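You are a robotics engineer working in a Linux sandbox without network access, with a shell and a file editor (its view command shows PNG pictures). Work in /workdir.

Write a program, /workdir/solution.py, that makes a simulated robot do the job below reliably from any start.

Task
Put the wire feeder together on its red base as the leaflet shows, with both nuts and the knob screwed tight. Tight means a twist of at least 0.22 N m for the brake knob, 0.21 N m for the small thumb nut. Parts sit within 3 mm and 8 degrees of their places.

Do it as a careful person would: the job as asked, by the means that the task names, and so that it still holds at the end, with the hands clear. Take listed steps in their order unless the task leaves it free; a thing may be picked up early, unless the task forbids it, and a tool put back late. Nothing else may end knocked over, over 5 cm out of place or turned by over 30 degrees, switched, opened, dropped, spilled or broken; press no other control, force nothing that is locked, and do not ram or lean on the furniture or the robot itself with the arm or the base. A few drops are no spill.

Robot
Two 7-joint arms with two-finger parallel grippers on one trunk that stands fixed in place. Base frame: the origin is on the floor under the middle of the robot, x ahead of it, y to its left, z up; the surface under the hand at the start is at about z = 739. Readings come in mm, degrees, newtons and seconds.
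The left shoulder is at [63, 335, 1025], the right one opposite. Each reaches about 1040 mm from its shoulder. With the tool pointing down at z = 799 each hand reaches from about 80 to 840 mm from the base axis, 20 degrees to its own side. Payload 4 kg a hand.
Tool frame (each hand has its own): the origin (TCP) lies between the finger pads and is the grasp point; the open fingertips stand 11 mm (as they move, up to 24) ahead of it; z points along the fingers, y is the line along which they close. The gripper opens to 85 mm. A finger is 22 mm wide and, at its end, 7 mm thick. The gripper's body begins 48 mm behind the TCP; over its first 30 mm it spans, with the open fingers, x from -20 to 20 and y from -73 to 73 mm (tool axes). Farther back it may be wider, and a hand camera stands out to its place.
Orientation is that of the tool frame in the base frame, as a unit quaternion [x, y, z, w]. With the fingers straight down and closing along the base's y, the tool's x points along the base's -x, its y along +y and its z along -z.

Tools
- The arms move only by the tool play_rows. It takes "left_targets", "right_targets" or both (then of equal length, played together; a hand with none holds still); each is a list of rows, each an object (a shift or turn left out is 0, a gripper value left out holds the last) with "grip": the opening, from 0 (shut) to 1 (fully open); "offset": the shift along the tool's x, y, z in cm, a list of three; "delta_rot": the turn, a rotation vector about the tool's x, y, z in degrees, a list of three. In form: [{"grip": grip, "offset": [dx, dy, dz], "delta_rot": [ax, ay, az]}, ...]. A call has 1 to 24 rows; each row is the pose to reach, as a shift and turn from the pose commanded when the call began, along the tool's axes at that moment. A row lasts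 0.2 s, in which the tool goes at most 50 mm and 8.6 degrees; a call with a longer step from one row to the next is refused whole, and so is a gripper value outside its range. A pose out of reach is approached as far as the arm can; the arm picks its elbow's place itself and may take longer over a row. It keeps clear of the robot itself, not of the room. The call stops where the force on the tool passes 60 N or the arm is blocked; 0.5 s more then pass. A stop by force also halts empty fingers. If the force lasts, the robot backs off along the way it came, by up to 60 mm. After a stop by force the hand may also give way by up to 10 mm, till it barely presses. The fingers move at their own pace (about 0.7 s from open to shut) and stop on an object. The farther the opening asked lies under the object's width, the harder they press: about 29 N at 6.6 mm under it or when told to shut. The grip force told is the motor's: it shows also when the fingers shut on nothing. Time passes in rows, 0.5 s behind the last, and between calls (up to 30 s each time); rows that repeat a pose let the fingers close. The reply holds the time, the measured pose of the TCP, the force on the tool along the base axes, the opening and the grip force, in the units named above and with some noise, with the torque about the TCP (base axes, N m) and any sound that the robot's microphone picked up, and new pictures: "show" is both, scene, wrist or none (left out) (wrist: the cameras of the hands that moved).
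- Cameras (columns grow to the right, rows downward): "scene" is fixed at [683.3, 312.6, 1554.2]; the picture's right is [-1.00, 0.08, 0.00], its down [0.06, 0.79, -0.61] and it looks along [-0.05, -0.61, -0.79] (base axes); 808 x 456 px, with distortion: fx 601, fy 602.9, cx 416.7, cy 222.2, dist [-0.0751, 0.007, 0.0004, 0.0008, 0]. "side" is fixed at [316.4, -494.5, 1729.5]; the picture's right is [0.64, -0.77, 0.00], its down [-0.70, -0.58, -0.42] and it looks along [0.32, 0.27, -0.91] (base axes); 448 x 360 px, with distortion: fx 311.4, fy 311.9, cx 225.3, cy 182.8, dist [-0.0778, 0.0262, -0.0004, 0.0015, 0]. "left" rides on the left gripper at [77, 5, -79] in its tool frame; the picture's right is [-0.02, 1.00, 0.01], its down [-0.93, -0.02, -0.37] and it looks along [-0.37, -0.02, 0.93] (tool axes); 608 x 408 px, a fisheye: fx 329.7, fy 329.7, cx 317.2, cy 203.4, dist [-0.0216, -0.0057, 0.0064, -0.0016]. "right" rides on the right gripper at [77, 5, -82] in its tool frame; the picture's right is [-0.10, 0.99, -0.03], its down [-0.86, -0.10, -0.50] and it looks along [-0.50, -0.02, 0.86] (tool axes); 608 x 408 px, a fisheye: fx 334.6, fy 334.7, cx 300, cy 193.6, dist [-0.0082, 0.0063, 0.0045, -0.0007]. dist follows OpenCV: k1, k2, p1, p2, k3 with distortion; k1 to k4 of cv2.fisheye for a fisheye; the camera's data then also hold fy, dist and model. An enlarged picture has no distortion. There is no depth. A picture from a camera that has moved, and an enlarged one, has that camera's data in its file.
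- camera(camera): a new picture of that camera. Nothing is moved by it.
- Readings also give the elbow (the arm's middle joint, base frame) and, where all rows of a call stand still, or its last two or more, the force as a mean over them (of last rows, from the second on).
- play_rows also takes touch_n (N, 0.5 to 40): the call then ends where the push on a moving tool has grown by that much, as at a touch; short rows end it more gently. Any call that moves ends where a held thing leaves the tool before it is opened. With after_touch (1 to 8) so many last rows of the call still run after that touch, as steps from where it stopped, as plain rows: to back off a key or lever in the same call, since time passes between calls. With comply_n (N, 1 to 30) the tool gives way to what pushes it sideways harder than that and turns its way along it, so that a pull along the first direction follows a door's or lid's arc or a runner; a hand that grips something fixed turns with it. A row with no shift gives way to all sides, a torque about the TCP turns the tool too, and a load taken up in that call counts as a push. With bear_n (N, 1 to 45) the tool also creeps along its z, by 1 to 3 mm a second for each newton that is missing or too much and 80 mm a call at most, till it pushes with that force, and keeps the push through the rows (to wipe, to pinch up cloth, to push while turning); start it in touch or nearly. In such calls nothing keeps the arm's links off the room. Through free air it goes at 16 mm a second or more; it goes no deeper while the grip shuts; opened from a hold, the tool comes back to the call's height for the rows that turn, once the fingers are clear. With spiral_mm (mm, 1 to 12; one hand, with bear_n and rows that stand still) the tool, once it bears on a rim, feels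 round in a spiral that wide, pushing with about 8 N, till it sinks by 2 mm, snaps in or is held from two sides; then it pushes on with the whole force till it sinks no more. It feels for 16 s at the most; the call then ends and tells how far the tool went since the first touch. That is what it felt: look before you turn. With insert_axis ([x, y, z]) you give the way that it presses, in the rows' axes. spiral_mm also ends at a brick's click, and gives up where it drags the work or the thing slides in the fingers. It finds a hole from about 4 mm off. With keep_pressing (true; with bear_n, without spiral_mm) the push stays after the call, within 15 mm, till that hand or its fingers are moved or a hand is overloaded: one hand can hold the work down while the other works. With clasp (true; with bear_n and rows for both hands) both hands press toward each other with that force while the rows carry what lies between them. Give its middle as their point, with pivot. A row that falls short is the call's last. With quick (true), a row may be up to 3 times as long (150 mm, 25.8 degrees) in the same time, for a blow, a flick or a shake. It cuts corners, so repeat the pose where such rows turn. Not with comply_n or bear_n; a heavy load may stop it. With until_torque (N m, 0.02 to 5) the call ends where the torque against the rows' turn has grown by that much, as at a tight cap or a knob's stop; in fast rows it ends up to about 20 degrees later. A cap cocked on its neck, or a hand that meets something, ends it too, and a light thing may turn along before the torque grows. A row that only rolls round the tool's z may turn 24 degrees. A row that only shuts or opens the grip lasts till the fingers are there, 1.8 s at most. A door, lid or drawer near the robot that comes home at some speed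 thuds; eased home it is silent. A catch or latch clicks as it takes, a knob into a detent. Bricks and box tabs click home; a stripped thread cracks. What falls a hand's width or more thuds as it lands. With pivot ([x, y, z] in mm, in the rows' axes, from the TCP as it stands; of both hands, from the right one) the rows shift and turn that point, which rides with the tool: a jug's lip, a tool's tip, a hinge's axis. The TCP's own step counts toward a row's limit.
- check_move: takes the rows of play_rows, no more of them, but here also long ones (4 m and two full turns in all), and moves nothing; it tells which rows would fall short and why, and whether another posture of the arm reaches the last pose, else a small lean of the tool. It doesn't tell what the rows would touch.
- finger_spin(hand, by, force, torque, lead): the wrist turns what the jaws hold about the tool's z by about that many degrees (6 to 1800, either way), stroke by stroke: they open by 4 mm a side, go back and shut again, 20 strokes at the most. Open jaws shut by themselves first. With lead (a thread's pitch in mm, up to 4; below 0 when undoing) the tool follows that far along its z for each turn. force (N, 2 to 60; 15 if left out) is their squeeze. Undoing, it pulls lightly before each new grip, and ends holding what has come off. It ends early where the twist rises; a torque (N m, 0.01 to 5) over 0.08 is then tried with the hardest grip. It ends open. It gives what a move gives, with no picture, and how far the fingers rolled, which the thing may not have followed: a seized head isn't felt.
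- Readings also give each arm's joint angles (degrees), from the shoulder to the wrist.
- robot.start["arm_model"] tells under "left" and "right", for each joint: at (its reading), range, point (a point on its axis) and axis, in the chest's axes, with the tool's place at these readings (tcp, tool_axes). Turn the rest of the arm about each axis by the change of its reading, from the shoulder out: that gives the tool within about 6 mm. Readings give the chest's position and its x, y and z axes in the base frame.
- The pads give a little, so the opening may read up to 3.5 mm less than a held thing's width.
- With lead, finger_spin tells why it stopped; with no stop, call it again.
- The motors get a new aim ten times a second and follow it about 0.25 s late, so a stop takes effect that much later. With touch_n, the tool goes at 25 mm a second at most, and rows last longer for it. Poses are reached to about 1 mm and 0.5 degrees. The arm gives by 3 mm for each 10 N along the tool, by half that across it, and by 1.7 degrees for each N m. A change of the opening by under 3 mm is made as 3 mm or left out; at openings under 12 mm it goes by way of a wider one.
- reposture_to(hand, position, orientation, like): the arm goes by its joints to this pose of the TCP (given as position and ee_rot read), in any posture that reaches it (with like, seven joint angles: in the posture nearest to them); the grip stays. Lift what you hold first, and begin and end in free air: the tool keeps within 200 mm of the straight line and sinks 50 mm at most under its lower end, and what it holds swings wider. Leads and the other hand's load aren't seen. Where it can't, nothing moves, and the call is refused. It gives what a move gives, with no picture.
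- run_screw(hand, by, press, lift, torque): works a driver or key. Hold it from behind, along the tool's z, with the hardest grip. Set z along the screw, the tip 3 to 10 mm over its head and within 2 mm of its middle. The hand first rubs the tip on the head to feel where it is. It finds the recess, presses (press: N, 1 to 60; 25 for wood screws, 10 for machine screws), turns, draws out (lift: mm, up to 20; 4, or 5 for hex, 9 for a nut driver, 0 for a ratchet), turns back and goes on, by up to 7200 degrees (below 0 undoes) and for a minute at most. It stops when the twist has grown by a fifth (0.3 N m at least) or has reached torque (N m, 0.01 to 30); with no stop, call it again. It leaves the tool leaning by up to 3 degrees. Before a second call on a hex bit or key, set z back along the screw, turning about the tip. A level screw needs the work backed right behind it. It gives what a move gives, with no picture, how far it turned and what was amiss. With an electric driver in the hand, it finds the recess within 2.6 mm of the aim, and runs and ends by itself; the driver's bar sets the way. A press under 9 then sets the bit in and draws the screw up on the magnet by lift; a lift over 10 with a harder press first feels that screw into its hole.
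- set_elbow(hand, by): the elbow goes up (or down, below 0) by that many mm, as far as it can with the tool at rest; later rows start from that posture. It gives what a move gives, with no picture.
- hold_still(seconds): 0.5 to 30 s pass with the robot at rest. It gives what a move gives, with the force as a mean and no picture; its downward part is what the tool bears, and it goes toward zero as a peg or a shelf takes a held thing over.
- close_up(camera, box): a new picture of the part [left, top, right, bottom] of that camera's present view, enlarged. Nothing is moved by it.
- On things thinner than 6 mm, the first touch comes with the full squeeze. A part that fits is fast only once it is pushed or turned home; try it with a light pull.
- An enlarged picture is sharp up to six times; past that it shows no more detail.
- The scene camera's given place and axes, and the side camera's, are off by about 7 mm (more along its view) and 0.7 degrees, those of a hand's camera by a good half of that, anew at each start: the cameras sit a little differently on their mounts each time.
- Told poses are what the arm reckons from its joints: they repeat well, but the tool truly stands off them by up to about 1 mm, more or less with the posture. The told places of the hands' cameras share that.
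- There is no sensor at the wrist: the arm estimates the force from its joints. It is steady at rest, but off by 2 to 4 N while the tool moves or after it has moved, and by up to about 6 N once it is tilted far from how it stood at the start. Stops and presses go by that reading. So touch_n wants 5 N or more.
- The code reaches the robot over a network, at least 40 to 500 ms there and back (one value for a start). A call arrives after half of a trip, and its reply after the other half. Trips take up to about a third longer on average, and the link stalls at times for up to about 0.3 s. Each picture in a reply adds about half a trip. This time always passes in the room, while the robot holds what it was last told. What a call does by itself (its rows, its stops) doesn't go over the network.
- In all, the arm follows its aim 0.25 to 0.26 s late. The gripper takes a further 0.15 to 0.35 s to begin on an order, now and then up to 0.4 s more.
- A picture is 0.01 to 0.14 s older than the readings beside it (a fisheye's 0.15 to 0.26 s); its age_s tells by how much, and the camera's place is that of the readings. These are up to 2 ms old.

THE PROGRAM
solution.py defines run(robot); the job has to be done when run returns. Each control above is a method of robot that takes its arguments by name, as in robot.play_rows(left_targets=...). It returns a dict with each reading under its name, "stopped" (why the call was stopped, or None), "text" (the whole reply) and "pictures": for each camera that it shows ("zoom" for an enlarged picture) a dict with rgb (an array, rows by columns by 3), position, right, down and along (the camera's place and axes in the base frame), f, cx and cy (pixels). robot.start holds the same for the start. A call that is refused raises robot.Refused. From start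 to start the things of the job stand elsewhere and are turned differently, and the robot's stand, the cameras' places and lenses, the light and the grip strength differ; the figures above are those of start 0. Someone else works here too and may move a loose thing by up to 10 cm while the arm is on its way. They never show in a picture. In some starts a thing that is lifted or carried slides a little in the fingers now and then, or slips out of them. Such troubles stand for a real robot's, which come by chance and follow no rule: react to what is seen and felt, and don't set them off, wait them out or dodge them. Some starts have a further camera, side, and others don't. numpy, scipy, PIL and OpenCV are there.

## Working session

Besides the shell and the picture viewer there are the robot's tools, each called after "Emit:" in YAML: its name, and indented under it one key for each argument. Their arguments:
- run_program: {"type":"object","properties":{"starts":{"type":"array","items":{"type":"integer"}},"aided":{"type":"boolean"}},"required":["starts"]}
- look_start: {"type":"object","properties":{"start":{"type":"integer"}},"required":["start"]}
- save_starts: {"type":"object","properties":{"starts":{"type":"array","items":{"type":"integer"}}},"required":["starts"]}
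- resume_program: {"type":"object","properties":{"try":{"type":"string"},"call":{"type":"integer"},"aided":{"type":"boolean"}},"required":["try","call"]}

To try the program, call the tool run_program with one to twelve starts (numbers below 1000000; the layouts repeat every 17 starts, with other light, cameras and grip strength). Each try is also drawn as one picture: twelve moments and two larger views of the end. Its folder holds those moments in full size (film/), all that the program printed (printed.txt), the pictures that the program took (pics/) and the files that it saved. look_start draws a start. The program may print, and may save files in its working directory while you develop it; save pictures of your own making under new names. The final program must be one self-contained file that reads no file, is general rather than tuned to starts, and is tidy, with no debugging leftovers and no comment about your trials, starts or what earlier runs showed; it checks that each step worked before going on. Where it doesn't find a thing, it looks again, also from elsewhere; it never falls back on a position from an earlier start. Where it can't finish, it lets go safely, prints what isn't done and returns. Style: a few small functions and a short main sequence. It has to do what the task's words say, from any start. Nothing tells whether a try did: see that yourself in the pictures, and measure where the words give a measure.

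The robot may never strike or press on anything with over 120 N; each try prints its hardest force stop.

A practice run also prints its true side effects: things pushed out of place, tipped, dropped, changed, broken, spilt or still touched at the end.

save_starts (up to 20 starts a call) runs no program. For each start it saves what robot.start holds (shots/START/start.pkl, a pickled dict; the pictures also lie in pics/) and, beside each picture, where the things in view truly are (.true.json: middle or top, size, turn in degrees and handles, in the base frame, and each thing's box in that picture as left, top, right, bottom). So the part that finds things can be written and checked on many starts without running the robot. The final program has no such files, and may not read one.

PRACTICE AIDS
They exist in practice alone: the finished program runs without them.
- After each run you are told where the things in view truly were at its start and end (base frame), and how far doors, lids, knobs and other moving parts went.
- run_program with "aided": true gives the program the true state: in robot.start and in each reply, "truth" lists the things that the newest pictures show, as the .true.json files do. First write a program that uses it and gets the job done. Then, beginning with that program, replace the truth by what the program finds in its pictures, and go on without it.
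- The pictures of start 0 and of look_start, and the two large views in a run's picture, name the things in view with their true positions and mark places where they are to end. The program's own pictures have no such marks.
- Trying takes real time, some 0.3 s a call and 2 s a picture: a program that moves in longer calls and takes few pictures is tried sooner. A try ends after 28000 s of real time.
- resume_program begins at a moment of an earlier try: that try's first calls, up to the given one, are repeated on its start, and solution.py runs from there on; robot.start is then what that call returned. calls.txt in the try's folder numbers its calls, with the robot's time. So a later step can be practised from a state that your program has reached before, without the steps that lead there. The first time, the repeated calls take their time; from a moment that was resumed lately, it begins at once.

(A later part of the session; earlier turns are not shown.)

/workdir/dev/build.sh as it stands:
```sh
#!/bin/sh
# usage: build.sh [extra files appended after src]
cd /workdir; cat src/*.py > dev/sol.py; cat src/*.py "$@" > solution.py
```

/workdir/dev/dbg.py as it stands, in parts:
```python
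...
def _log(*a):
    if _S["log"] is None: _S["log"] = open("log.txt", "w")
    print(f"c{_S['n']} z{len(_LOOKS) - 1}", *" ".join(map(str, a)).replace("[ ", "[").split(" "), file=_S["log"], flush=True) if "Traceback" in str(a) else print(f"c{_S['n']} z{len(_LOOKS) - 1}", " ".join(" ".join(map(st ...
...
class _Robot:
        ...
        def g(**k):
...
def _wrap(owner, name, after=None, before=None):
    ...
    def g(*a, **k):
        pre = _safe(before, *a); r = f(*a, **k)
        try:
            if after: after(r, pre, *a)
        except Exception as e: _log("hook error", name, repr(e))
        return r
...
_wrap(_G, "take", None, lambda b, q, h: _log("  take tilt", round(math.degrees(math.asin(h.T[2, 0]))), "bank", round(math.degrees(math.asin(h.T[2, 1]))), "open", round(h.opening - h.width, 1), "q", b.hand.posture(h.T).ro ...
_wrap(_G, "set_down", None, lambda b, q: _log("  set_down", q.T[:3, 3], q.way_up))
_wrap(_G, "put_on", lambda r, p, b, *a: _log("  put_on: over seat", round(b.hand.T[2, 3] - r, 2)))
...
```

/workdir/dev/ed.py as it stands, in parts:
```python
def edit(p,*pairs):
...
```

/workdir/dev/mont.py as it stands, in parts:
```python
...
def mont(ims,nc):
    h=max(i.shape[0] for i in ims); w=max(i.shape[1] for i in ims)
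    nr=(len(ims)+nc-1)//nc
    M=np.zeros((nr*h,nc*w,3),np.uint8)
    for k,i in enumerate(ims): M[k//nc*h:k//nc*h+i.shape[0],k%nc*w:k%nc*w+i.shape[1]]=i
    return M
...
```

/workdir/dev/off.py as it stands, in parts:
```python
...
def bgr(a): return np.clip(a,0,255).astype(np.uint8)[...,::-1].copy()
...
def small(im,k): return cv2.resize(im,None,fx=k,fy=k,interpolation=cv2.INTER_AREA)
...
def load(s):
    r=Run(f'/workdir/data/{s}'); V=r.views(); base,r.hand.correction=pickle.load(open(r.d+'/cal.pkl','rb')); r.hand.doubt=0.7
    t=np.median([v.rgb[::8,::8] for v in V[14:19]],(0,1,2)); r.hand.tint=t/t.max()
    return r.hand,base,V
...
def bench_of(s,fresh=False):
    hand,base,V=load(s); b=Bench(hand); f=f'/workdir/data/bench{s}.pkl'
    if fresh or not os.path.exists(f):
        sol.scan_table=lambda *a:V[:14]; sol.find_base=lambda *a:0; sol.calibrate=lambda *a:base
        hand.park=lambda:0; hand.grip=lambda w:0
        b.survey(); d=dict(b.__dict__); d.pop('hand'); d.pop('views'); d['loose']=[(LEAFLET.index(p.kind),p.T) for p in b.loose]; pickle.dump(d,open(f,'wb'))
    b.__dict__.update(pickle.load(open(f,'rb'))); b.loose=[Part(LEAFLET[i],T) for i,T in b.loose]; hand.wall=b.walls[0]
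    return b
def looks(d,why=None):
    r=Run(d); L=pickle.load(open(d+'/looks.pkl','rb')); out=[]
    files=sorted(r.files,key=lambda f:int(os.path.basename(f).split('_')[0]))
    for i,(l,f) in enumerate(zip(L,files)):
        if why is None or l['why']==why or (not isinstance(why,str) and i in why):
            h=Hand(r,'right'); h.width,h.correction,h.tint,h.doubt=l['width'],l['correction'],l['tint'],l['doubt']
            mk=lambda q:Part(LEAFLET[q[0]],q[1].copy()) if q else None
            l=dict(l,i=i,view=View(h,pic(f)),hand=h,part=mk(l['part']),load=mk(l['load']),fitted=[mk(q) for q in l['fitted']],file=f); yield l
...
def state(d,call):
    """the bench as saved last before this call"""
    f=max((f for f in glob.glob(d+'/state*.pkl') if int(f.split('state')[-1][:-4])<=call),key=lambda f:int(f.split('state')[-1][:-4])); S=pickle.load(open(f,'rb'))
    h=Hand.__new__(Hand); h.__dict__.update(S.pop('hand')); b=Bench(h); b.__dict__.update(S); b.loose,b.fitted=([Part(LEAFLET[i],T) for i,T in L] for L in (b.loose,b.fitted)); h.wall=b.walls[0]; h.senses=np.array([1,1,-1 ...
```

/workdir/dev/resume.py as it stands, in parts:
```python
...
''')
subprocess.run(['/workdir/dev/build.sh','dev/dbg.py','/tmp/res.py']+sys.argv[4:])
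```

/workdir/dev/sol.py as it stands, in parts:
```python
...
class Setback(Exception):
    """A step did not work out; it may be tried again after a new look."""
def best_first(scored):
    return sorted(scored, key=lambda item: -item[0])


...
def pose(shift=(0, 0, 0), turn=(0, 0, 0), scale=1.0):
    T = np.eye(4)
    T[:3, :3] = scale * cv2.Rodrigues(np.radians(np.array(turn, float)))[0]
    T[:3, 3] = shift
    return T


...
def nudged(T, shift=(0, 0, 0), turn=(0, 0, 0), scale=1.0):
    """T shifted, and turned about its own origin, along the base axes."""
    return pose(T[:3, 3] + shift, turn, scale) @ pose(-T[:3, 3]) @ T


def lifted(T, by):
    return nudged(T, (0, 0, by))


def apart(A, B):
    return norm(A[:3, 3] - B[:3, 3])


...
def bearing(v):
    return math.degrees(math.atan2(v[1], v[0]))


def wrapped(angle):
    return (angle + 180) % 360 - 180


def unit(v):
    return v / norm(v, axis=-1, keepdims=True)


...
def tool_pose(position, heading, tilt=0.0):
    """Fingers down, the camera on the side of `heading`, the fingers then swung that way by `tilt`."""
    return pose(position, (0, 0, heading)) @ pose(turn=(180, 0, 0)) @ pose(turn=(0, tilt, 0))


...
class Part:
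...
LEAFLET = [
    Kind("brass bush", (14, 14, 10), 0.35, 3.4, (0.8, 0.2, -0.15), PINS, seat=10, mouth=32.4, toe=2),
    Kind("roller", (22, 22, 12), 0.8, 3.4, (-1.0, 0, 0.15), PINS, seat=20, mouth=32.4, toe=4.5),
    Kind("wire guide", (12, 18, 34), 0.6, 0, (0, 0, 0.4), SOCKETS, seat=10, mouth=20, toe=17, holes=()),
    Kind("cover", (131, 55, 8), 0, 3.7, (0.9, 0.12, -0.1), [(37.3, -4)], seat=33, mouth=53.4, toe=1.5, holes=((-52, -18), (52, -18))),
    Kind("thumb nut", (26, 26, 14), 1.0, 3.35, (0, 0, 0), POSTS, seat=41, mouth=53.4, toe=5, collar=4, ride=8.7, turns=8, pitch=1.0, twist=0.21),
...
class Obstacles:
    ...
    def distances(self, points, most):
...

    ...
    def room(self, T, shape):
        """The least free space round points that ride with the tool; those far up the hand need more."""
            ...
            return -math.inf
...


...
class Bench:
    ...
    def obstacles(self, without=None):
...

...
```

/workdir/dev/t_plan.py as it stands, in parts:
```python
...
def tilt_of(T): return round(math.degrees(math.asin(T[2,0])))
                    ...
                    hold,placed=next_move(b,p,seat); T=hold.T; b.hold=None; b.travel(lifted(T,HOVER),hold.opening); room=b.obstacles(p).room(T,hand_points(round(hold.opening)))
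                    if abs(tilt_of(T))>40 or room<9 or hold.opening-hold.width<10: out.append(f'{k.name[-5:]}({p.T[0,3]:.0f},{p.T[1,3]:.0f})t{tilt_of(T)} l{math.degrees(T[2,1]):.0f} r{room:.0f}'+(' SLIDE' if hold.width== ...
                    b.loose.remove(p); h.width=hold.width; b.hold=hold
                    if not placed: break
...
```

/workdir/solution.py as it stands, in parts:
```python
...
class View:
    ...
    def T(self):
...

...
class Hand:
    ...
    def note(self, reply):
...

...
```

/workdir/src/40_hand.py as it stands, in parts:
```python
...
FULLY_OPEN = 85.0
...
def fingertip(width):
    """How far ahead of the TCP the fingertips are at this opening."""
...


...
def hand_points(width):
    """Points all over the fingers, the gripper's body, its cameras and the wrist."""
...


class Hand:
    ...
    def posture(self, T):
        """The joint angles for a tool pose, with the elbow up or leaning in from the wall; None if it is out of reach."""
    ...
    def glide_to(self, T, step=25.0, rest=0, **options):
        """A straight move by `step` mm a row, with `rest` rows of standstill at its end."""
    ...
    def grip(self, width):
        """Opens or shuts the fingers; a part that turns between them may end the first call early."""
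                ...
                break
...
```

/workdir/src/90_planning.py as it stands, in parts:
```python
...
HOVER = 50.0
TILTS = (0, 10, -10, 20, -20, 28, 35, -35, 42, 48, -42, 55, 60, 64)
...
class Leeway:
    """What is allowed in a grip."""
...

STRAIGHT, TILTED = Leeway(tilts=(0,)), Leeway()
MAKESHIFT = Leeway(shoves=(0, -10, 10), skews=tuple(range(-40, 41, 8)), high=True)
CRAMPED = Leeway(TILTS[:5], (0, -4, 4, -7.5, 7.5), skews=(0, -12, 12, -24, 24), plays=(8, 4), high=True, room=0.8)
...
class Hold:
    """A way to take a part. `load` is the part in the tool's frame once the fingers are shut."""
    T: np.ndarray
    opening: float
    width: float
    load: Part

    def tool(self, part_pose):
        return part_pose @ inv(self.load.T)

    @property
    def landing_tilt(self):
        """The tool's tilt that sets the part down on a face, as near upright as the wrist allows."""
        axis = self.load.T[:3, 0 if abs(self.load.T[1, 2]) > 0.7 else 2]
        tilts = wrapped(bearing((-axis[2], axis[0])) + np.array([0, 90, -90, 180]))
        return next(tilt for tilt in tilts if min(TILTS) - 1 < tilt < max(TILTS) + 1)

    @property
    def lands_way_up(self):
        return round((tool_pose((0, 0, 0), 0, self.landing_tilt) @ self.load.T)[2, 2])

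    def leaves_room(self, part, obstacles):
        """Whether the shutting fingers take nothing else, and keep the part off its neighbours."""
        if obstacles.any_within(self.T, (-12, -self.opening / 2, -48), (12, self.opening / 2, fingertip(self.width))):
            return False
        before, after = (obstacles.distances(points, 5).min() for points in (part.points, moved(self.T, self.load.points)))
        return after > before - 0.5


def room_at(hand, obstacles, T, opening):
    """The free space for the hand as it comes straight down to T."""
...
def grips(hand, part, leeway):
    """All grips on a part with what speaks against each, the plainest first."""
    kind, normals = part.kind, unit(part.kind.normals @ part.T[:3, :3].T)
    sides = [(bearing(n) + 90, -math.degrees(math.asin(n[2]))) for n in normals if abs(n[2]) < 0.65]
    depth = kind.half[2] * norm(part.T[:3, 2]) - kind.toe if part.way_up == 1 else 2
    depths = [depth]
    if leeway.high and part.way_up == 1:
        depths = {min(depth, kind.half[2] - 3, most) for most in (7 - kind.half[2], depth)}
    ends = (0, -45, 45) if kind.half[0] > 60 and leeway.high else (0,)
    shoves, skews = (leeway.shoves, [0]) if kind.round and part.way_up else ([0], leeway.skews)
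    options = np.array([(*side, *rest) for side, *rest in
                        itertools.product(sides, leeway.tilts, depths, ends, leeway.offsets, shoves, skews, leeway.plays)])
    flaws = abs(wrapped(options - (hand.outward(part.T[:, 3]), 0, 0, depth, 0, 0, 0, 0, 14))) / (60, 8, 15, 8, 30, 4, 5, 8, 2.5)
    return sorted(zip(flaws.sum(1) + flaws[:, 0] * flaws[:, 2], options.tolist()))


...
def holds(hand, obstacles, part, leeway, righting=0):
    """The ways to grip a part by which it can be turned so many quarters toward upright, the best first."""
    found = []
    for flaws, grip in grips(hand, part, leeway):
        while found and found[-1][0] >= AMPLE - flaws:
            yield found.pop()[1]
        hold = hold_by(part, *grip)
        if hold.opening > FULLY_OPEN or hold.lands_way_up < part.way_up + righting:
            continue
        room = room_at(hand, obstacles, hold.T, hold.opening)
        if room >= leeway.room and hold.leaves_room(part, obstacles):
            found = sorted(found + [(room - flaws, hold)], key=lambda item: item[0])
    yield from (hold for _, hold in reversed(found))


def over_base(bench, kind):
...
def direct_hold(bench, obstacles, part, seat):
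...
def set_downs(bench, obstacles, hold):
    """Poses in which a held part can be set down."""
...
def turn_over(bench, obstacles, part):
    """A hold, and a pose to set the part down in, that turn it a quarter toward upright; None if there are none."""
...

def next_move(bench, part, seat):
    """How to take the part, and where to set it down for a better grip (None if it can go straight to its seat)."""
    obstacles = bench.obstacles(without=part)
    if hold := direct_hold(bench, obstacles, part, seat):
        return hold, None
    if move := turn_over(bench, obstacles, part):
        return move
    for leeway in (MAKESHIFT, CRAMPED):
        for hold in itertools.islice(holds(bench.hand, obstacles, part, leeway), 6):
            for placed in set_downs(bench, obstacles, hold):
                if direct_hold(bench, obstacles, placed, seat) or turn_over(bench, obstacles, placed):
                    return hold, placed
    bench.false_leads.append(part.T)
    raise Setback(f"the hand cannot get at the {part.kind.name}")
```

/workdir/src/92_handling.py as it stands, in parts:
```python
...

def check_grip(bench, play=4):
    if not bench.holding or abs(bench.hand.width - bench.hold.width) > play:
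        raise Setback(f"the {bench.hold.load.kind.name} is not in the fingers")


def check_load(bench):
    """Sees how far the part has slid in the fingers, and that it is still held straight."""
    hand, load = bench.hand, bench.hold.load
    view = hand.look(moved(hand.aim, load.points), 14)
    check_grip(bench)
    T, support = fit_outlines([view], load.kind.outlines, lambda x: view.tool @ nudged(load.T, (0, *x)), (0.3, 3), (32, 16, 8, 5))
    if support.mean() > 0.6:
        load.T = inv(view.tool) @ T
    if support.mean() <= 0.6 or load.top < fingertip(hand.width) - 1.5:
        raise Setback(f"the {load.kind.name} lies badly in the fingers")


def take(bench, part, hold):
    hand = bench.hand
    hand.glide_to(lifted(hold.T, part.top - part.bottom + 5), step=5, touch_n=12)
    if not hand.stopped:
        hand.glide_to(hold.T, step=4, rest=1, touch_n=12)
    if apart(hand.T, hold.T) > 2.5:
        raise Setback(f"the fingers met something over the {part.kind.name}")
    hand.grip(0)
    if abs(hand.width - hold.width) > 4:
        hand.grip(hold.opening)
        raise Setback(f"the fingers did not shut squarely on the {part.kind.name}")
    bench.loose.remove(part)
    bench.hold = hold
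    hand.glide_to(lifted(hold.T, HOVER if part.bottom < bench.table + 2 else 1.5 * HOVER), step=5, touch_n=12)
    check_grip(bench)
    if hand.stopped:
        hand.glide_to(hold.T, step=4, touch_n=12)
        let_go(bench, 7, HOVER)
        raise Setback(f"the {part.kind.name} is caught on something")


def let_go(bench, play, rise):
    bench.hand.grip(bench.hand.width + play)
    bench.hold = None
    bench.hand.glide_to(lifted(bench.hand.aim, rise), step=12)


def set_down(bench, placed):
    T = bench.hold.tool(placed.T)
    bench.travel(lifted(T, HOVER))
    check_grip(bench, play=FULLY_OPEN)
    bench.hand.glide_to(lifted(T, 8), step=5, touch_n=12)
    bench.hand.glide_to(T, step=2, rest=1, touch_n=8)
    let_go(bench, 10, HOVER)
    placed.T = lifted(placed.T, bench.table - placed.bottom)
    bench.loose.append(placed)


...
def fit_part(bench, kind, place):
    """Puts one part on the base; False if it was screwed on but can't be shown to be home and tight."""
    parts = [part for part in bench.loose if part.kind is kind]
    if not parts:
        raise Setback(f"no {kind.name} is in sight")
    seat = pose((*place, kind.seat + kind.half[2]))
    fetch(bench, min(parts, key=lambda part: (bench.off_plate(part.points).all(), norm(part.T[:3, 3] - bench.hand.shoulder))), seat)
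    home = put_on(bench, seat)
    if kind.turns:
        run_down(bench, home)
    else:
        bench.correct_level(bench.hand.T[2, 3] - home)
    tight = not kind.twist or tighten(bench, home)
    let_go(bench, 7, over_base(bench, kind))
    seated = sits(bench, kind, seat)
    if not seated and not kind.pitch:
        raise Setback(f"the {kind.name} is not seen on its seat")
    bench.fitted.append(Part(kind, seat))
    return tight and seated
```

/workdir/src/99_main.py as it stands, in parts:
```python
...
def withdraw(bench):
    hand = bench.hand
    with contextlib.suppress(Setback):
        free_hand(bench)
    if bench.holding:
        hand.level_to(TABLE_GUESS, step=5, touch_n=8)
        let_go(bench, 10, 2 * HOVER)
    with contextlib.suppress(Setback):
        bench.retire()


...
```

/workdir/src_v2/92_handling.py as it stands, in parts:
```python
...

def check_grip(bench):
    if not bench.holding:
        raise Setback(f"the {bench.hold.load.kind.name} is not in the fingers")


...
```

```bash
cd /workdir && python3 dev/lg.py '036*'; grep -A14 -m1 "COVER" runs/036_start44/log.txt | cut -c1-220; grep -E "stroke" runs/036_start58/log.txt | sed -E 's/.*stroke.* q \[([^]]*)\]/\1/' | awk '{printf "%d ", $3}'
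```

```text
== 036_start44
  BUSH c65 z19 SETBACK the brass bush is not where it was seen [0.15 0.1] [0.18 0.09]
  BUSH c137 z37 load d [-0. -0.49 -1.58] [0. 0. 0.] sup [0.97 0.97] w -0.2 None
  BUSH c139 z37 stop: row 9: TOUCH [596.4 -144.7 791.4] [1. -0.8 -0.1] w 14.8
  BUSH c140 z37 stop: row 22: TOUCH [596.3 -144.5 770.1] [0.9 -0.5 1.4] w 14.8
  BUSH c200 z50 stop: reposture_to stopped: the held thing left the tool [662.6 -174.3 846.2] [0.5 -1. 1.3] w 0.0
  BUSH c200 z50 SETBACK the arm was stopped: stopped: the held thing left the tool [0.45 0.55] [0.61]
  BUSH c245 z64 hunt brass bush strangers 0.10(256,-68) 0.10(200,-352) 0.06(410,57) 0.05(177,-166)
  BUSH c260 z69 search [713. -157.] 5 views: 0.93 [658. -184.] up 11.1 lean 2
  GUIDE c503 z118 height 0.19 sup [0.46] True
  COVER c509 z119 take tilt 64 bank 0 open 23.7 q [6. 66. 0. 101. -35. -53. 8.]
  COVER c512 z119 stop: row 1: the held thing left the tool [768.5 -404.8 763.6] [-0.9 0.1 1.6] w 0.0
  COVER c514 z119 SETBACK the fingers did not shut squarely on the cover [0.94 0.98] [0.95 0.14]
  COVER c559 z133 SETBACK the hand cannot get at the cover [0.95 0.14] [0.87 0.59 0.46 0.71 0.75 0.91 0.98 0.98 0.98 0.98 0.78 0.82]
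  COVER c604 z147 hunt cover strangers 0.24(831,-405) 0.24(808,-402) 0.24(789,-400) 0.23(722,-394)
  COVER c619 z152 search [722. -394.] 5 views: 0.98 [777. -432.] up 1.6 lean 0
  COVER c619 z152 SETBACK the hand cannot get at the cover [0.98 0.82 0.95] [0.98 0.82 0.95]
  COVER c664 z166 hunt cover strangers 0.24(831,-405) 0.24(718,-394) 0.24(774,-399) 0.13(260,-159)
  COVER c679 z171 search [718. -394.] 5 views: 0.96 [777. -432.] up 1.0 lean 0
  COVER c679 z171 SETBACK the hand cannot get at the cover [0.54 0.36 0.85] [0.97 0.83 0.9]
  COVER c724 z185 hunt cover strangers 0.24(831,-405) 0.24(723,-396) 0.23(802,-402) 0.23(783,-400)
  COVER c739 z190 search [723. -396.] 5 views: 0.97 [777. -432.] up 0.9 lean 0
  COVER c739 z190 SETBACK the hand cannot get at the cover [0.97 0.86 0.89] [0.97 0.86 0.89]
  COVER c784 z204 hunt cover strangers 0.24(831,-405) 0.24(724,-396) 0.23(784,-400) 0.18(1299,-51)
  COVER c799 z209 search [724. -396.] 5 views: 0.98 [777. -432.] up 0.6 lean 0
  COVER c799 z209 SETBACK the hand cannot get at the cover [0.98 0.18 0.24] [0.98 0.9 0.87]
  COVER c844 z223 hunt cover strangers 0.25(831,-405) 0.24(765,-398) 0.23(723,-394) 0.12(1299,-218)
  COVER c859 z228 search [765. -398.] 5 views: 0.97 [778. -432.] up 1.0 lean 0
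  COVER c859 z228 SETBACK the hand cannot get at the cover [0.95 0.15 0.07] [0.79 0.17 0.13]
  COVER c904 z242 hunt cover strangers 0.24(831,-405) 0.24(754,-398) 0.23(790,-400) 0.22(705,-423)
  COVER c920 z247 search [831. -405.] 5 views: 0.98 [777. -432.] up 0.9 lean 0
  COVER c920 z247 SETBACK the hand cannot get at the cover [0.99 0.85 0.91] [0.99 0.83 0.93]
  COVER c920 z247 SETBACK the cover could not be fitted [0.99 0.85 0.91] [0.99 0.83 0.93]
  COVER c922 z247 END cpu 364 fitted 12
== 036_start58
  BUSH c96 z26 load d [-0. -0.08 -1.64] [0. -0. -0.] sup [0.92 0.92] w -0.4 None
  BUSH c99 z26 put_on: over seat 1.49
  ROLLER c206 z48 base d [0.22 -0.29] -0.01 sup [0.7 0.21 0.46 0.9 0.9 0.93 0.94 0.82 0.98 0.26] True
  ROLLER c291 z66 SETBACK the roller is not where it was seen [0.] [0.]
  ROLLER c344 z81 REFUSED reposture_to it found no way there; nothing moved [37.2, 78.5, 0.3, 22.4, -6.6, 37.4, 9.2] [38.43 51.96 -0. 86.28 85.31 -2.32 -82.76]
  ROLLER c345 z81 REFUSED reposture_to it found no way there; nothing moved [38.2, 65.3, 1.0, 54.0, 37.6, 18.0, -35.7] [38.43 51.96 -0. 86.28 85.31 -2.32 -82.7
  GUIDE c395 z91 height -0.17 sup [0.52] True
  GUIDE c422 z95 SETBACK the wire guide lies badly in the fingers [0.72 0.54 0.73 0.88 0.93] [0.56]
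  GUIDE c491 z113 base d [-0.23 -0.03] 0.04 sup [0.64 0.59 0.48 0.66 0.66] True
  GUIDE c493 z114 height -1.31 sup [0.51] True
  NUT c546 z123 load d [0. 0.03 3.44] [0. 0. 0.] sup [0.76 0.89] w -0.3 None
  NUT c629 z123 screwed True calls 9 grip 21.7
  NUT c733 z128 screwed True calls 9 grip 21.7
  RING c819 z144 load d [0. 0.05 -0.43] [0. -0. -0.] sup [0.52 0.83] w -0.6 None
  KNOB c851 z149 load d [-0. -0.01 -1.51] [-0. -0. -0.] sup [0.6 0.84] w -0.4 None
  KNOB c943 z149 screwed True calls 9 grip 21.5
  KNOB c951 z151 END cpu 109 fitted 19
c503 z118 COVER (37.3, -4)
c508 z119 inspect [777.44 -410.65] moved [2.35 -0.2] up 1 sup [0.96 0.98] True
c509 z119 take tilt 64 bank 0 open 23.7 q [6. 66. 0. 101. -35. -53. 8.]
c510 z119 .glide take off [-0.17 -0.12 -0.42] rot [-0.04 0.15 -0.05] F [0.2, -0.6, 0.4] q3 0.6
c511 z119 .glide take off [0.03 -0.12 0.08] rot [-0.01 0.14 0.1] F [0.0, -0.1, 0.6] q3 0.7
c512 z119 stop: play_rows stopped in row 1 (right hand): the held thing left the tool [768.5 -404.8 763.6] [-0.9 0.1 1.6] w 0.0
c514 z119 SETBACK the fingers did not shut squarely on the cover [0.94 0.98] [0.95 0.14]
c515 z119 .glide level_to off [0.1 0.3 0.3] rot [0.09 -0.02 0.06] F [-1.4, 0.2, 0.7] q3 2.9
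c559 z133 survey base [599.69 -157.07 734.05] 0.22 1.0748 parts cover(777,-430) nut(531,69) nut(788,-237) ring(577,-391) spool(760,173) ring(814,-312) knob(659,12)
c559 z133 COVER (37.3, -4)
c559 z133 SETBACK the hand cannot get at the cover [0.95 0.14] [0.87 0.59 0.46 0.71 0.75 0.91 0.98 0.98 0.98 0.98 0.78 0.82]
c560 z133 .glide level_to off [-0.2 -0.51 -0.02] rot [0.1 0.33 0.08] F [-0.7, -0.4, 1.2] q3 -0.4
c604 z147 survey base [599.71 -156.97 734.05] 0.19 1.0748 parts nut(532,69) nut(788,-237) ring(577,-391) spool(761,173) ring(814,-312) knob(659,12)
c604 z147 hunt cover strangers 0.24(831,-405) 0.24(808,-402) 0.24(789,-400) 0.23(722,-394)
c619 z152 search [722. -394.] 5 views: 0.98 [777. -432.] up 1.6 lean 0
51 43 59 64 62 58 65 62 58 65 57 60 65 63 59 51 65 62 59 65 57 64 54 61 -11 -11 -12 -10 58 61 66 63 59 66 63 59 66 63 55 62 62 61 62 62 62 62 62 62 55 61 66 63 -7 -7 -4 -7 48 48 48 47 46 50 46 50 47 46 46 47 47 47 55 47 43 53 51 56 45 49 47 39 51 46 49 47 47 47 -12 -11 -12 -11 
```

```bash
cd /workdir
sed -n '509,514p' runs/036_start44/calls.txt; cat src/[1-8]*.py > solution.py; cat >> solution.py <<'E'
def run(robot):
    h = Hand.__new__(Hand); h.robot, h.side = robot, "right"; h.note(robot.start); h.aim = h.T
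    print(robot.start["right_position"], robot.start["right_width"], h.T[:3,:3].round(3).tolist())
    for w in (80, 70, 64, 60, 56, 50, 0):
        r = robot.play_rows(right_targets=[{"grip": w / 85}] * 2)
        print(w, r["right_position"], r["right_width"], r["right_wrist_force"], r["right_gripper_force"], r["stopped"])
        robot.close_up(camera="right", box=[130, 130, 470, 400])
E
```

```text
509 953.9 s reposture_to
510 956.1 s play_rows
511 957.7 s play_rows
512 959.8 s play_rows
513 960.6 s play_rows
514 962.2 s play_rows
```

Emit:
resume_program:
  try: "036_start44"
  call: 511

```text
start 44: the program ran to its end; ended at 969 s after 14 calls; force stops 0; side effects: wf cover is still touched; picture: runs/037_start44/film.png
truly, at the start (base frame, mm): feeder base middle [599.0, -156.0, 774.0], turned 0.0 degrees; cork brake ring middle [577.0, -390.0, 740.0], turned 39.0 degrees; feed spool middle [759.0, 174.0, 751.0], turned -4.0 degrees; wide pressure ring middle [813.0, -311.0, 740.0], turned -177.0 degrees; brass bush middle [811.0, -152.0, 740.0], turned -136.0 degrees; grooved roller middle [752.0, -39.0, 741.0], turned 39.0 degrees; brass bush middle [684.0, -297.0, 740.0], turned -105.0 degrees; grooved roller middle [576.0, 122.0, 741.0], turned -174.0 degrees; brass bush middle [441.0, -306.0, 740.0], turned 85.0 degrees; grooved roller middle [599.0, -47.0, 741.0], turned -169.0 degrees; brass bush middle [409.0, 57.0, 740.0], turned -131.0 degrees; grooved roller middle [504.0, -350.0, 741.0], turned 162.0 degrees; brass bush middle [558.0, 21.0, 740.0], turned 46.0 degrees; grooved roller middle [639.0, -247.0, 741.0], turned 127.0 degrees; wire guide middle [612.0, 69.0, 753.0], turned 178.0 degrees; wire guide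 middle [706.0, 136.0, 753.0], turned 1.0 degrees
truly, at the end (base frame, mm): feeder base middle [599.0, -156.0, 774.0], turned 0.0 degrees; cork brake ring middle [577.0, -390.0, 740.0], turned 39.0 degrees; feed spool middle [759.0, 174.0, 751.0], turned -4.0 degrees; wide pressure ring middle [813.0, -311.0, 740.0], turned -177.0 degrees; brass bush middle [682.0, -143.0, 751.0], turned -90.0 degrees; grooved roller middle [682.0, -143.0, 763.0], turned 74.0 degrees; brass bush middle [660.0, -169.0, 751.0], turned -168.0 degrees; grooved roller middle [661.0, -169.0, 763.0], turned 104.0 degrees; brass bush middle [596.0, -144.0, 751.0], turned 87.0 degrees; grooved roller middle [639.0, -144.0, 763.0], turned 177.0 degrees; brass bush middle [618.0, -169.0, 751.0], turned -176.0 degrees; grooved roller middle [596.0, -144.0, 763.0], turned -107.0 degrees; brass bush middle [639.0, -144.0, 751.0], turned 25.0 degrees; grooved roller middle [618.0, -169.0, 763.0], turned 76.0 degrees; wire guide middle [549.0, -157.0, 764.0], turned -180.0 degrees; wire guide middle [729.0, -156.0, 764.0], turned 1.0 degrees
[765.5, -405.0, 753.9] 83.2 [[0.399, -0.426, 0.812], [-0.187, -0.905, -0.383], [0.898, 0.001, -0.44]]
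80 [765.5, -404.9, 754.1] 79.9 [0.1, 0.0, 0.6] 0.0 None
70 [765.8, -405.2, 755.0] 70.0 [-0.2, -0.7, 3.1] 0.5 None
64 [766.9, -405.1, 758.9] 65.7 [0.8, -0.1, 6.9] 35.6 None
60 [766.9, -405.1, 758.9] 65.7 [-1.3, -0.5, 7.7] 22.7 None
56 [766.9, -405.2, 759.1] 65.7 [-1.2, -0.1, 7.8] 35.8 None
50 [766.9, -405.2, 759.1] 65.7 [-1.2, -0.2, 7.7] 36.6 None
0 [766.9, -405.2, 759.1] 65.7 [-1.3, -0.3, 7.8] 36.2 None
```

```bash
cd /workdir && python3 - <<'E'
import sys; sys.path.insert(0,'/workdir/dev')
from off import *
F=sorted(glob.glob('runs/037_start44/pics/*zoom*.png'),key=lambda f:int(os.path.basename(f).split('_')[0]))[-7:]
l=next(looks('/workdir/runs/036_start44',[119]))
cv2.imwrite('view/a.png',mont([small(bgr(l['view'].rgb),.6)]+[small(cv2.imread(F[i]),.6) for i in (0,1,2)],4))
b=state('/workdir/runs/036_start44',505); print(b.table,b.scale,b.walls,[ (p.T[:3,3],bearing(p.T[:,0])) for p in b.loose if p.kind is LEAFLET[3]])
E
```

```text
734.0498999043756 1.0747633982215703 [[  -0.07    1.    529.  ]
 [  -1.     -0.07 1042.75]] [(array([ 775.08, -410.45,  738.35]), 176.47100830078125)]
```

View /workdir/view/a.png

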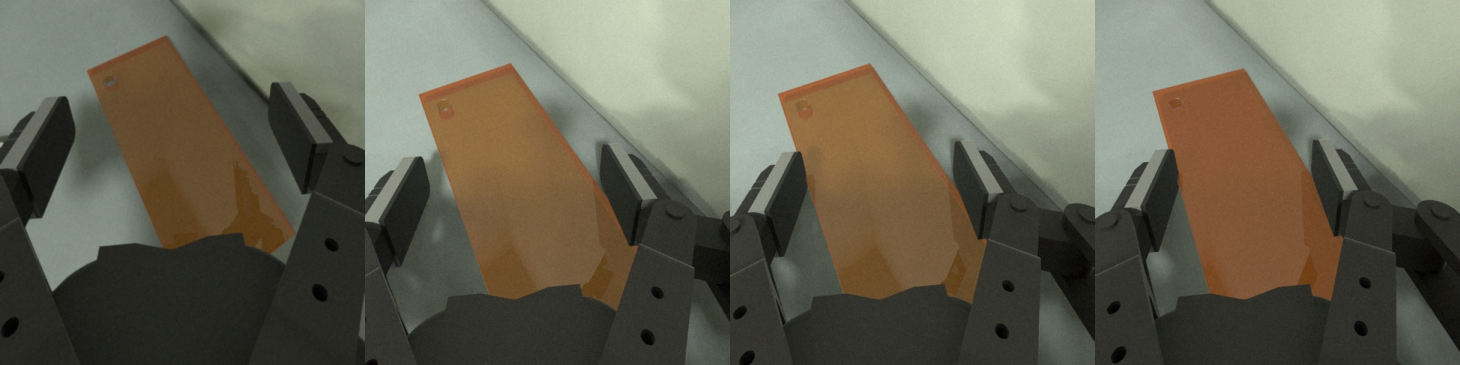

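```bash
cd /workdir
cat > /tmp/e.py <<'E'
import sys; sys.path.insert(0,'/workdir/dev')
from ed import edit
edit('src/90_planning.py',
('''    load: Part

''','''    load: Part
    drags: bool = False  # the fingers stay open, behind the part

'''),
('''    flaws = abs(wrapped(options''','''    options = options[abs(options[:, 2] * options[:, 7]) < 800]  # tilted and skewed pads would ride up on the part
    flaws = abs(wrapped(options'''),
('''def next_move(''','''def drag_out(bench, obstacles, part):
    """A way to draw a flat-sided part along the table to where it can be gripped squarely; None if there is none."""
    hand, points, found = bench.hand, part.points, []
    for side, tilt in itertools.product(unit(part.kind.normals @ part.T[:3, :3].T), () if part.kind.round else TILTS[1:9]):
        if abs(side[2]) < 0.4:
            side = unit(side * (1, 1, 0))
            behind = np.ptp(points @ side) / 2 + 2.5 + (part.top - part.bottom) * math.tan(math.radians(abs(tilt)))
            corner, opening = np.r_[part.T[:2, 3], part.bottom + 1] + behind * side, min(np.ptp(np.cross(points, side)[:, 2]) / 2, 50)
            T = tool_pose(corner, bearing(tilt * side), tilt) @ pose((math.copysign(11, tilt), 0, -fingertip(opening)))
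            if (room := room_at(hand, obstacles, T, opening)) > TILTED.room:
                hold = Hold(T, opening, opening, Part(part.kind, inv(T) @ part.T), drags=True)
                found.append((room - abs(tilt) / 15, hold, side))
    for _, hold, side in best_first(found):
        for length in range(10, 200, 10):
            drawn = Part(part.kind, nudged(part.T, -length * side))
            if obstacles.distances(drawn.points, 5).min() < 5 or room_at(hand, obstacles, hold.tool(drawn.T), hold.opening) < TILTED.room:
                break
            if next(holds(hand, obstacles, drawn, EASY), None):
                return hold, drawn
    return None


def relay(bench, obstacles, part, seat, leeway):
    """A hold, and a pose to set the part down in for a better one; None if there are none."""
    for hold in itertools.islice(holds(bench.hand, obstacles, part, leeway), 6):
        for placed in set_downs(bench, obstacles, hold):
            if direct_hold(bench, obstacles, placed, seat) or turn_over(bench, obstacles, placed):
                return hold, placed
    return None


def next_move('''),
(('    if move := turn_over(bench, obstacles, part):',None),'''    move = (turn_over(bench, obstacles, part) or relay(bench, obstacles, part, seat, EASY) or drag_out(bench, obstacles, part)
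            or relay(bench, obstacles, part, seat, MAKESHIFT) or relay(bench, obstacles, part, seat, CRAMPED))
    if move is None:
        bench.false_leads.append(part.T)
        raise Setback(f"the hand cannot get at the {part.kind.name}")
    return move


'''),
('STRAIGHT, TILTED = Leeway(tilts=(0,)), Leeway()','STRAIGHT, EASY, TILTED = Leeway(TILTS[:1]), Leeway(TILTS[:9], room=9), Leeway()'))
edit('src/92_handling.py',
('''def take(bench, part, hold):
    hand = bench.hand
''','''def reach_down(hand, part, hold):
'''),
('''    hand.grip(0)
    if abs(hand.width - hold.width) > 4:
        hand.grip(hold.opening)
        raise Setback(f"the fingers did not shut squarely on the {part.kind.name}")
    bench.loose.remove(part)
    bench.hold = hold
''','''

def drag(hand, part, hold, goal):
    reach_down(hand, part, hold)
    hand.glide_to(hold.tool(goal.T), step=5, rest=1, touch_n=12)
    part.T = nudged(part.T, (*(hand.aim - hold.T)[:2, 3], 0))
    hand.glide_to(lifted(hand.aim, HOVER), step=12)


def take(bench, part, hold):
    hand = bench.hand
    reach_down(hand, part, hold)
    hand.grip(0)
    bench.loose.remove(part)
    bench.hold = hold
    if not bench.holding:
        let_go(bench, hold.opening, HOVER)
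        raise Setback(f"the fingers did not get hold of the {part.kind.name}")
'''),
('''def check_grip(bench, play=4):
    if not bench.holding or abs(bench.hand.width - bench.hold.width) > play:
''','''def check_grip(bench):
    if not bench.holding:
'''),
('check_grip(bench, play=FULLY_OPEN)','check_grip(bench)'),
('support.mean() <= 0.6 or load.top','support.mean() <= 0.6 or abs(hand.width - bench.hold.width) > 4 or load.top'),
('''def let_go(bench, play, rise):
    bench.hand.grip(bench.hand.width + play)''','''def let_go(bench, opening, rise):
    bench.hand.grip(opening)'''),
('let_go(bench, 7, HOVER)','let_go(bench, hold.opening, HOVER)'),
('let_go(bench, 10, HOVER)','let_go(bench, bench.hand.width + 10, HOVER)'),
('let_go(bench, 7, over_base','let_go(bench, bench.hand.width + 7, over_base'),
('''            continue
        take(bench, part, hold)
        if stopover is None:
            return
        set_down(bench, stopover)
        part, settled = stopover, False
''','''        elif hold.drags:
            drag(bench.hand, part, hold, stopover)
            settled = False
        else:
            take(bench, part, hold)
            if stopover is None:
                return
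            set_down(bench, stopover)
            part, settled = stopover, False
'''))
edit('src/99_main.py',('let_go(bench, 10, 2 * HOVER)','let_go(bench, hand.width + 10, 2 * HOVER)'))
edit('dev/t_plan.py',
("if abs(tilt_of(T))>40 or room<9 or hold.opening-hold.width<10:","if abs(tilt_of(T))>40 or room<9 or abs(hold.opening-hold.width-14)>2 or (k.name=='cover' and placed):"),
("(' SLIDE' if hold.width==0 else ' narrow' if hold.opening-hold.width<10 else '')","(f' DRAG{apart(p.T,placed.T):.0f}' if hold.drags else f' p{hold.opening-hold.width:.0f}')"),
("                    b.loose.remove(p); h.width","                    if hold.drags: p.T=placed.T; continue\n                    b.loose.remove(p); h.width"))
edit('dev/dbg.py',('_wrap(_G, "set_down"','_wrap(_G, "drag", None, lambda h, q, hold, g: _log("  DRAG", (g.T - q.T)[:2, 3], "tilt", round(math.degrees(math.asin(hold.T[2, 0])))))\n_wrap(_G, "set_down"'))
E
python3 /tmp/e.py && dev/build.sh dev/dbg.py; dev/both.sh dev/t_plan.py c | cut -c1-260
```

```text
0 65 12s 1s
1 58 15s 1s | guide(982,-29)t48 l0 r11 p17
2 63 11s 1s | cover(825,-192)t20 l0 r12 p14
3 69 13s 1s | cover(782,-44)t28 l0 r6 p24 | spool(741,314)t42 l0 r12 p14 |  knob(804,331)t60 l0 r12 p14
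4 60 14s 1s
5 63 13s 1s | spool(885,81)t55 l0 r12 p14
6 69 12s 1s |  bush(702,-396)t42 l0 r12 p14 |  bush(758,273)t42 l0 r12 p14 | cover(727,-44)t10 l0 r12 p14
7 65 14s 1s | cover(753,-362)t-35 l0 r12 DRAG10 | cover(754,-352)t0 l0 r7 p14
8 53 12s 1s |  bush(736,-104)t0 l0 r5 p14
9 66 13s 1s
10 60 11s 1s | cover(775,-408)t48 l0 r8 p24
11 65 13s 1s
12 68 15s 1s | cover(544,-214)t0 l0 r12 p8 | b nut(722,-204)t0 l0 r7 p14
13 61 13s 1s | spool(961,-98)t55 l0 r8 p14
14 66 17s 1s | oller(881,-476)t35 l0 r3 p28
15 57 12s 1s |  bush(772,-394)t0 l0 r4 p14 | cover(729,-282)t0 l0 r12 p8
16 63 13s 1s | cover(413,-347)t-10 l0 r12 p14
```

```bash
cd /workdir && cat > /tmp/a.py <<'E'
import sys; sys.path.insert(0,'/workdir/dev')
from off import *
ims=[]
for s in (3,10):
    b=bench_of(s); b.loose=[p for p in b.loose if LEAFLET.index(p.kind)>=3]; part=[p for p in b.loose if p.kind is LEAFLET[3]][0]; ob=b.obstacles(part); hand=b.hand; points=part.points
    print(s,part.T[:3,3],bearing(part.T[:,0]),'gap',ob.distances(points,90).min())
    for side in unit(part.kind.normals @ part.T[:3, :3].T):
      if abs(side[2])<.4:
        o=[]
        for tilt in (-42,-35,-28,-20,-10,10,20,28,35,42,48):
            behind = np.ptp(points @ side) / 2 + 2.5 + (part.top - part.bottom) * math.tan(math.radians(abs(tilt)))
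            corner, opening = np.r_[part.T[:2, 3], part.bottom + 1] + behind * side, min(np.ptp(np.cross(points, side)[:, 2]) / 2, 50)
            T = tool_pose(corner, bearing(tilt * side), tilt) @ pose((math.copysign(11, tilt), 0, -fingertip(opening)))
            o.append(f"{tilt}:{'' if hand.posture(T) is not None and hand.posture(lifted(T,50)) is not None else 'X'}{ob.room(T,hand_points(round(opening))):.0f}")
        print('  ',round(bearing(side)),*o)
    im=np.zeros((500,500,3),np.uint8); c=part.T[:2,3]
    for P,col in ((ob.tree.data,None),(points,(0,160,255))):
        for p in P: cv2.circle(im,(int(250-1.3*(p[1]-c[1])),int(250-1.3*(p[0]-c[0]))),1,col or (255,int(min(255,(p[2]-b.table)*2)),0),-1)
    ims.append(im)
cv2.imwrite('/workdir/view/a.png',mont(ims,2))
E
python3 /tmp/a.py
```

```text
3 [781.63 -43.65 737.58] -70.08334350585938 gap 12.078535792891648
   -70 -42:X12 -35:X12 -28:X12 -20:X12 -10:X12 10:X12 20:X12 28:X12 35:X12 42:X12 48:X12
   20 -42:X-6 -35:X-1 -28:X12 -20:X12 -10:X12 10:X12 20:12 28:12 35:12 42:12 48:10
   110 -42:X12 -35:X12 -28:X12 -20:X12 -10:X12 10:X12 20:X12 28:X12 35:X12 42:X12 48:X12
   -160 -42:X-8 -35:X1 -28:X1 -20:X1 -10:X1 10:X1 20:X1 28:X1 35:X1 42:X1 48:X-16
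10 [ 775.08 -408.27  738.96] 176.47100830078125 gap 25.170181600176306
   176 -42:X-26 -35:X-21 -28:X-16 -20:X-10 -10:-3 10:X-3 20:X-10 28:X-16 35:X-21 42:X-26 48:X-29
   -94 -42:X-0 -35:X4 -28:4 -20:-6 -10:-24 10:-70 20:-50 28:-32 35:X-17 42:X-1 48:X4
   -4 -42:-12 -35:X-13 -28:X-15 -20:X-17 -10:X-19 10:X-19 20:-17 28:-15 35:-13 42:-12 48:-11
   86 -42:X-185 -35:X-155 -28:X-122 -20:X-80 -10:-26 10:-23 20:X-80 28:X-122 35:X-155 42:X-185 48:X-206
```

View /workdir/view/a.png

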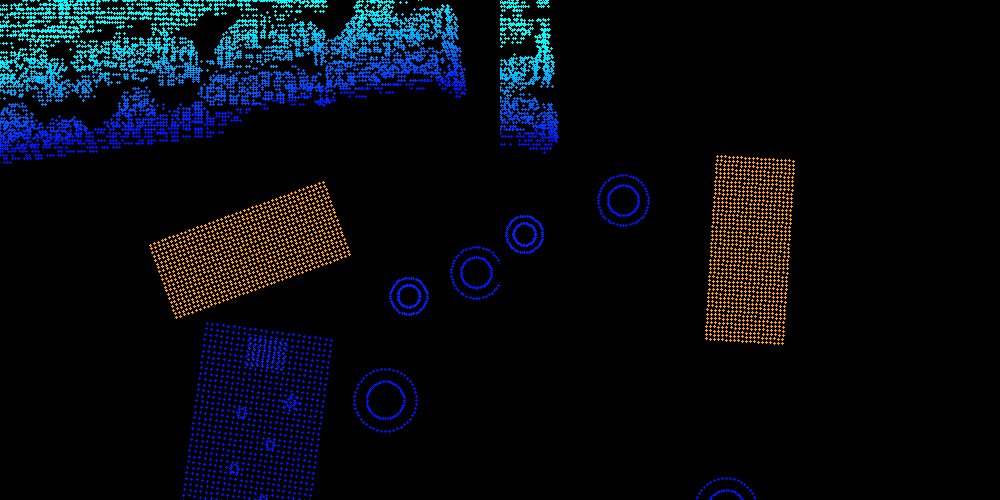

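```bash
cd /workdir && cat > /tmp/e.py <<'E'
import sys; sys.path.insert(0,'/workdir/dev')
from ed import edit
edit('src/90_planning.py',
(('def drag_out(','        for length in range(10'),'''def drag_by(part, side, tilt, offset):
    """The hold with both fingertips behind that side of a part, `offset` shares of their span off its middle."""
    span = np.ptp(np.cross(part.points, side)[:, 2]) * 0.45
    behind = np.ptp(part.points @ side) / 2 + 2 + (part.top - part.bottom) * math.tan(math.radians(abs(tilt)))
    T = tool_pose(np.r_[part.T[:2, 3], part.bottom + 1] + behind * side, bearing(tilt * side), tilt)
    T = T @ pose((math.copysign(11, tilt), offset * span, -fingertip(span)))
    return Hold(T, span, span, Part(part.kind, inv(T) @ part.T), drags=True)


def drag_out(bench, obstacles, part):
    """A way to draw a flat-sided part along the table to where it can be gripped squarely; None if there is none."""
    hand, found = bench.hand, []
    sides = [unit(n * (1, 1, 0)) for n in part.normals if abs(n[2]) < 0.4 and not part.kind.round]
    for side, tilt, offset in itertools.product(sides, range(-42, 43, 4), (0, -0.35, 0.35)):
        hold = drag_by(part, side, tilt, offset)
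        if (room := room_at(hand, obstacles, hold.T, hold.opening)) > CRAMPED.room:
            found.append((room - abs(tilt) / 15 - abs(offset), hold, side))
    for _, hold, side in best_first(found)[:6]:
'''),
('range(10, 200, 10)','range(20, 200, 10)'),
('hold.opening) < TILTED.room','hold.opening) < CRAMPED.room'),
('''    kind, normals = part.kind, unit(part.kind.normals @ part.T[:3, :3].T)
    sides = [(bearing(n) + 90, -math.degrees(math.asin(n[2]))) for n in normals if abs(n[2]) < 0.65]
''','''    kind, sides = part.kind, [(bearing(n) + 90, -math.degrees(math.asin(n[2]))) for n in part.normals if abs(n[2]) < 0.65]
'''))
edit('src/20_kit.py',('''    @property
    def bottom(self):''','''    @property
    def normals(self):
        return unit(self.kind.normals @ self.T[:3, :3].T)

    @property
    def bottom(self):'''))
E
python3 /tmp/e.py && dev/build.sh dev/dbg.py; python3 dev/t_plan.py c 3 7 10; cat dev/resume.py; ls runs/036_start44 | grep state | tr '\n' ' '
```

```text
3 69 14s 1s | cover(782,-44)t28 l0 r6 p24 | spool(741,314)t42 l0 r12 p14 |  knob(804,331)t60 l0 r12 p14
7 66 14s 1s | cover(753,-362)t20 l0 r12 p14
10 58 11s 1s | cover(775,-408)t-26 l0 r6 DRAG20 | cover(776,-388)t20 l0 r12 p14
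# resume.py RUN CALL [n parts] [extra files] -> solution.py that goes on from the saved state
import sys,glob,pickle,base64,zlib,subprocess,numpy as np
d=glob.glob('/workdir/runs/'+sys.argv[1])[0]; S=pickle.load(open(f'{d}/state{sys.argv[2]}.pkl','rb'))
S['hand']['lens']=dict(S['hand']['lens'],rgb=np.zeros_like(S['hand']['lens']['rgb']))
open('/tmp/res.py','w').write(f'''
import base64, zlib
_STATE = _pk.loads(zlib.decompress(base64.b64decode("{base64.b64encode(zlib.compress(pickle.dumps(S))).decode()}")))
def _restore(robot):
    _S["n"] = {sys.argv[2]}
    hand = Hand.__new__(Hand); hand.__dict__.update(_STATE.pop("hand")); hand.robot = robot
    b = Bench(hand); b.__dict__.update(_STATE)
    b.loose, b.fitted = ([Part(LEAFLET[i], T) for i, T in L] for L in (b.loose, b.fitted))
    b.clutter = cv2.resize(np.float32(b.clutter), (867, 867)); b.chart = Chart((*WORK_MIDDLE, b.table + 8), WORK_REACH, 1.5)
    return b
def _run(robot):
    b = _restore(robot)
    for kind, place in [(k, p) for k in LEAFLET for p in k.places][len(b.fitted):][:{sys.argv[3] if len(sys.argv)>3 else 99}]:
        print(persist(b, kind, place))
    withdraw(b)
''')
subprocess.run(['/workdir/dev/build.sh','dev/dbg.py','/tmp/res.py']+sys.argv[4:])
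state110.pkl state146.pkl state168.pkl state190.pkl state245.pkl state260.pkl state295.pkl state330.pkl state351.pkl state372.pkl state393.pkl state414.pkl state448.pkl state469.pkl state503.pkl state559.pkl state604.pkl state61.pkl state619.pkl state664.pkl state679.pkl state724.pkl state739.pkl state784.pkl state799.pkl state844.pkl state859.pkl state904.pkl state920.pkl 
```

```bash
cd /workdir && sed -i 's/range(20, 200, 10)/range(12, 200, 8)/' src/90_planning.py && dev/build.sh && python3 dev/t_plan.py c 7 10 && python3 dev/resume.py '036_start44' 503 1
```

```text
7 66 14s 1s | cover(753,-362)t20 l0 r12 p14
10 64 12s 1s | cover(775,-408)t-26 l0 r6 DRAG12 | cover(776,-396)t42 l0 r10 p8
```

Emit:
resume_program:
  try: "036_start44"
  call: 503

```text
start 44: the program ran to its end; ended at 1053 s after 51 calls; force stops 0; side effects: none; picture: runs/038_start44/film.png
truly, at the start (base frame, mm): feeder base middle [599.0, -156.0, 774.0], turned 0.0 degrees; cork brake ring middle [577.0, -390.0, 740.0], turned 39.0 degrees; feed spool middle [759.0, 174.0, 751.0], turned -4.0 degrees; wide pressure ring middle [813.0, -311.0, 740.0], turned -177.0 degrees; brass bush middle [811.0, -152.0, 740.0], turned -136.0 degrees; grooved roller middle [752.0, -39.0, 741.0], turned 39.0 degrees; brass bush middle [684.0, -297.0, 740.0], turned -105.0 degrees; grooved roller middle [576.0, 122.0, 741.0], turned -174.0 degrees; brass bush middle [441.0, -306.0, 740.0], turned 85.0 degrees; grooved roller middle [599.0, -47.0, 741.0], turned -169.0 degrees; brass bush middle [409.0, 57.0, 740.0], turned -131.0 degrees; grooved roller middle [504.0, -350.0, 741.0], turned 162.0 degrees; brass bush middle [558.0, 21.0, 740.0], turned 46.0 degrees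; grooved roller middle [639.0, -247.0, 741.0], turned 127.0 degrees; wire guide middle [612.0, 69.0, 753.0], turned 178.0 degrees; wire guide middle [706.0, 136.0, 753.0], turned 1.0 degrees
truly, at the end (base frame, mm): feeder base middle [599.0, -156.0, 774.0], turned 0.0 degrees; cork brake ring middle [577.0, -390.0, 740.0], turned 39.0 degrees; feed spool middle [759.0, 174.0, 751.0], turned -4.0 degrees; wide pressure ring middle [813.0, -311.0, 740.0], turned -177.0 degrees; brass bush middle [682.0, -143.0, 751.0], turned -90.0 degrees; grooved roller middle [682.0, -143.0, 763.0], turned 74.0 degrees; brass bush middle [660.0, -169.0, 751.0], turned -168.0 degrees; grooved roller middle [661.0, -169.0, 763.0], turned 104.0 degrees; brass bush middle [596.0, -144.0, 751.0], turned 87.0 degrees; grooved roller middle [639.0, -144.0, 763.0], turned 177.0 degrees; brass bush middle [618.0, -169.0, 751.0], turned -176.0 degrees; grooved roller middle [596.0, -144.0, 763.0], turned -107.0 degrees; brass bush middle [639.0, -144.0, 751.0], turned 25.0 degrees; grooved roller middle [618.0, -169.0, 763.0], turned 76.0 degrees; wire guide middle [549.0, -157.0, 764.0], turned -180.0 degrees; wire guide middle [729.0, -156.0, 764.0], turned 1.0 degrees
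True
fitted 13 calls 554 time 1053.2 elbow 137
```

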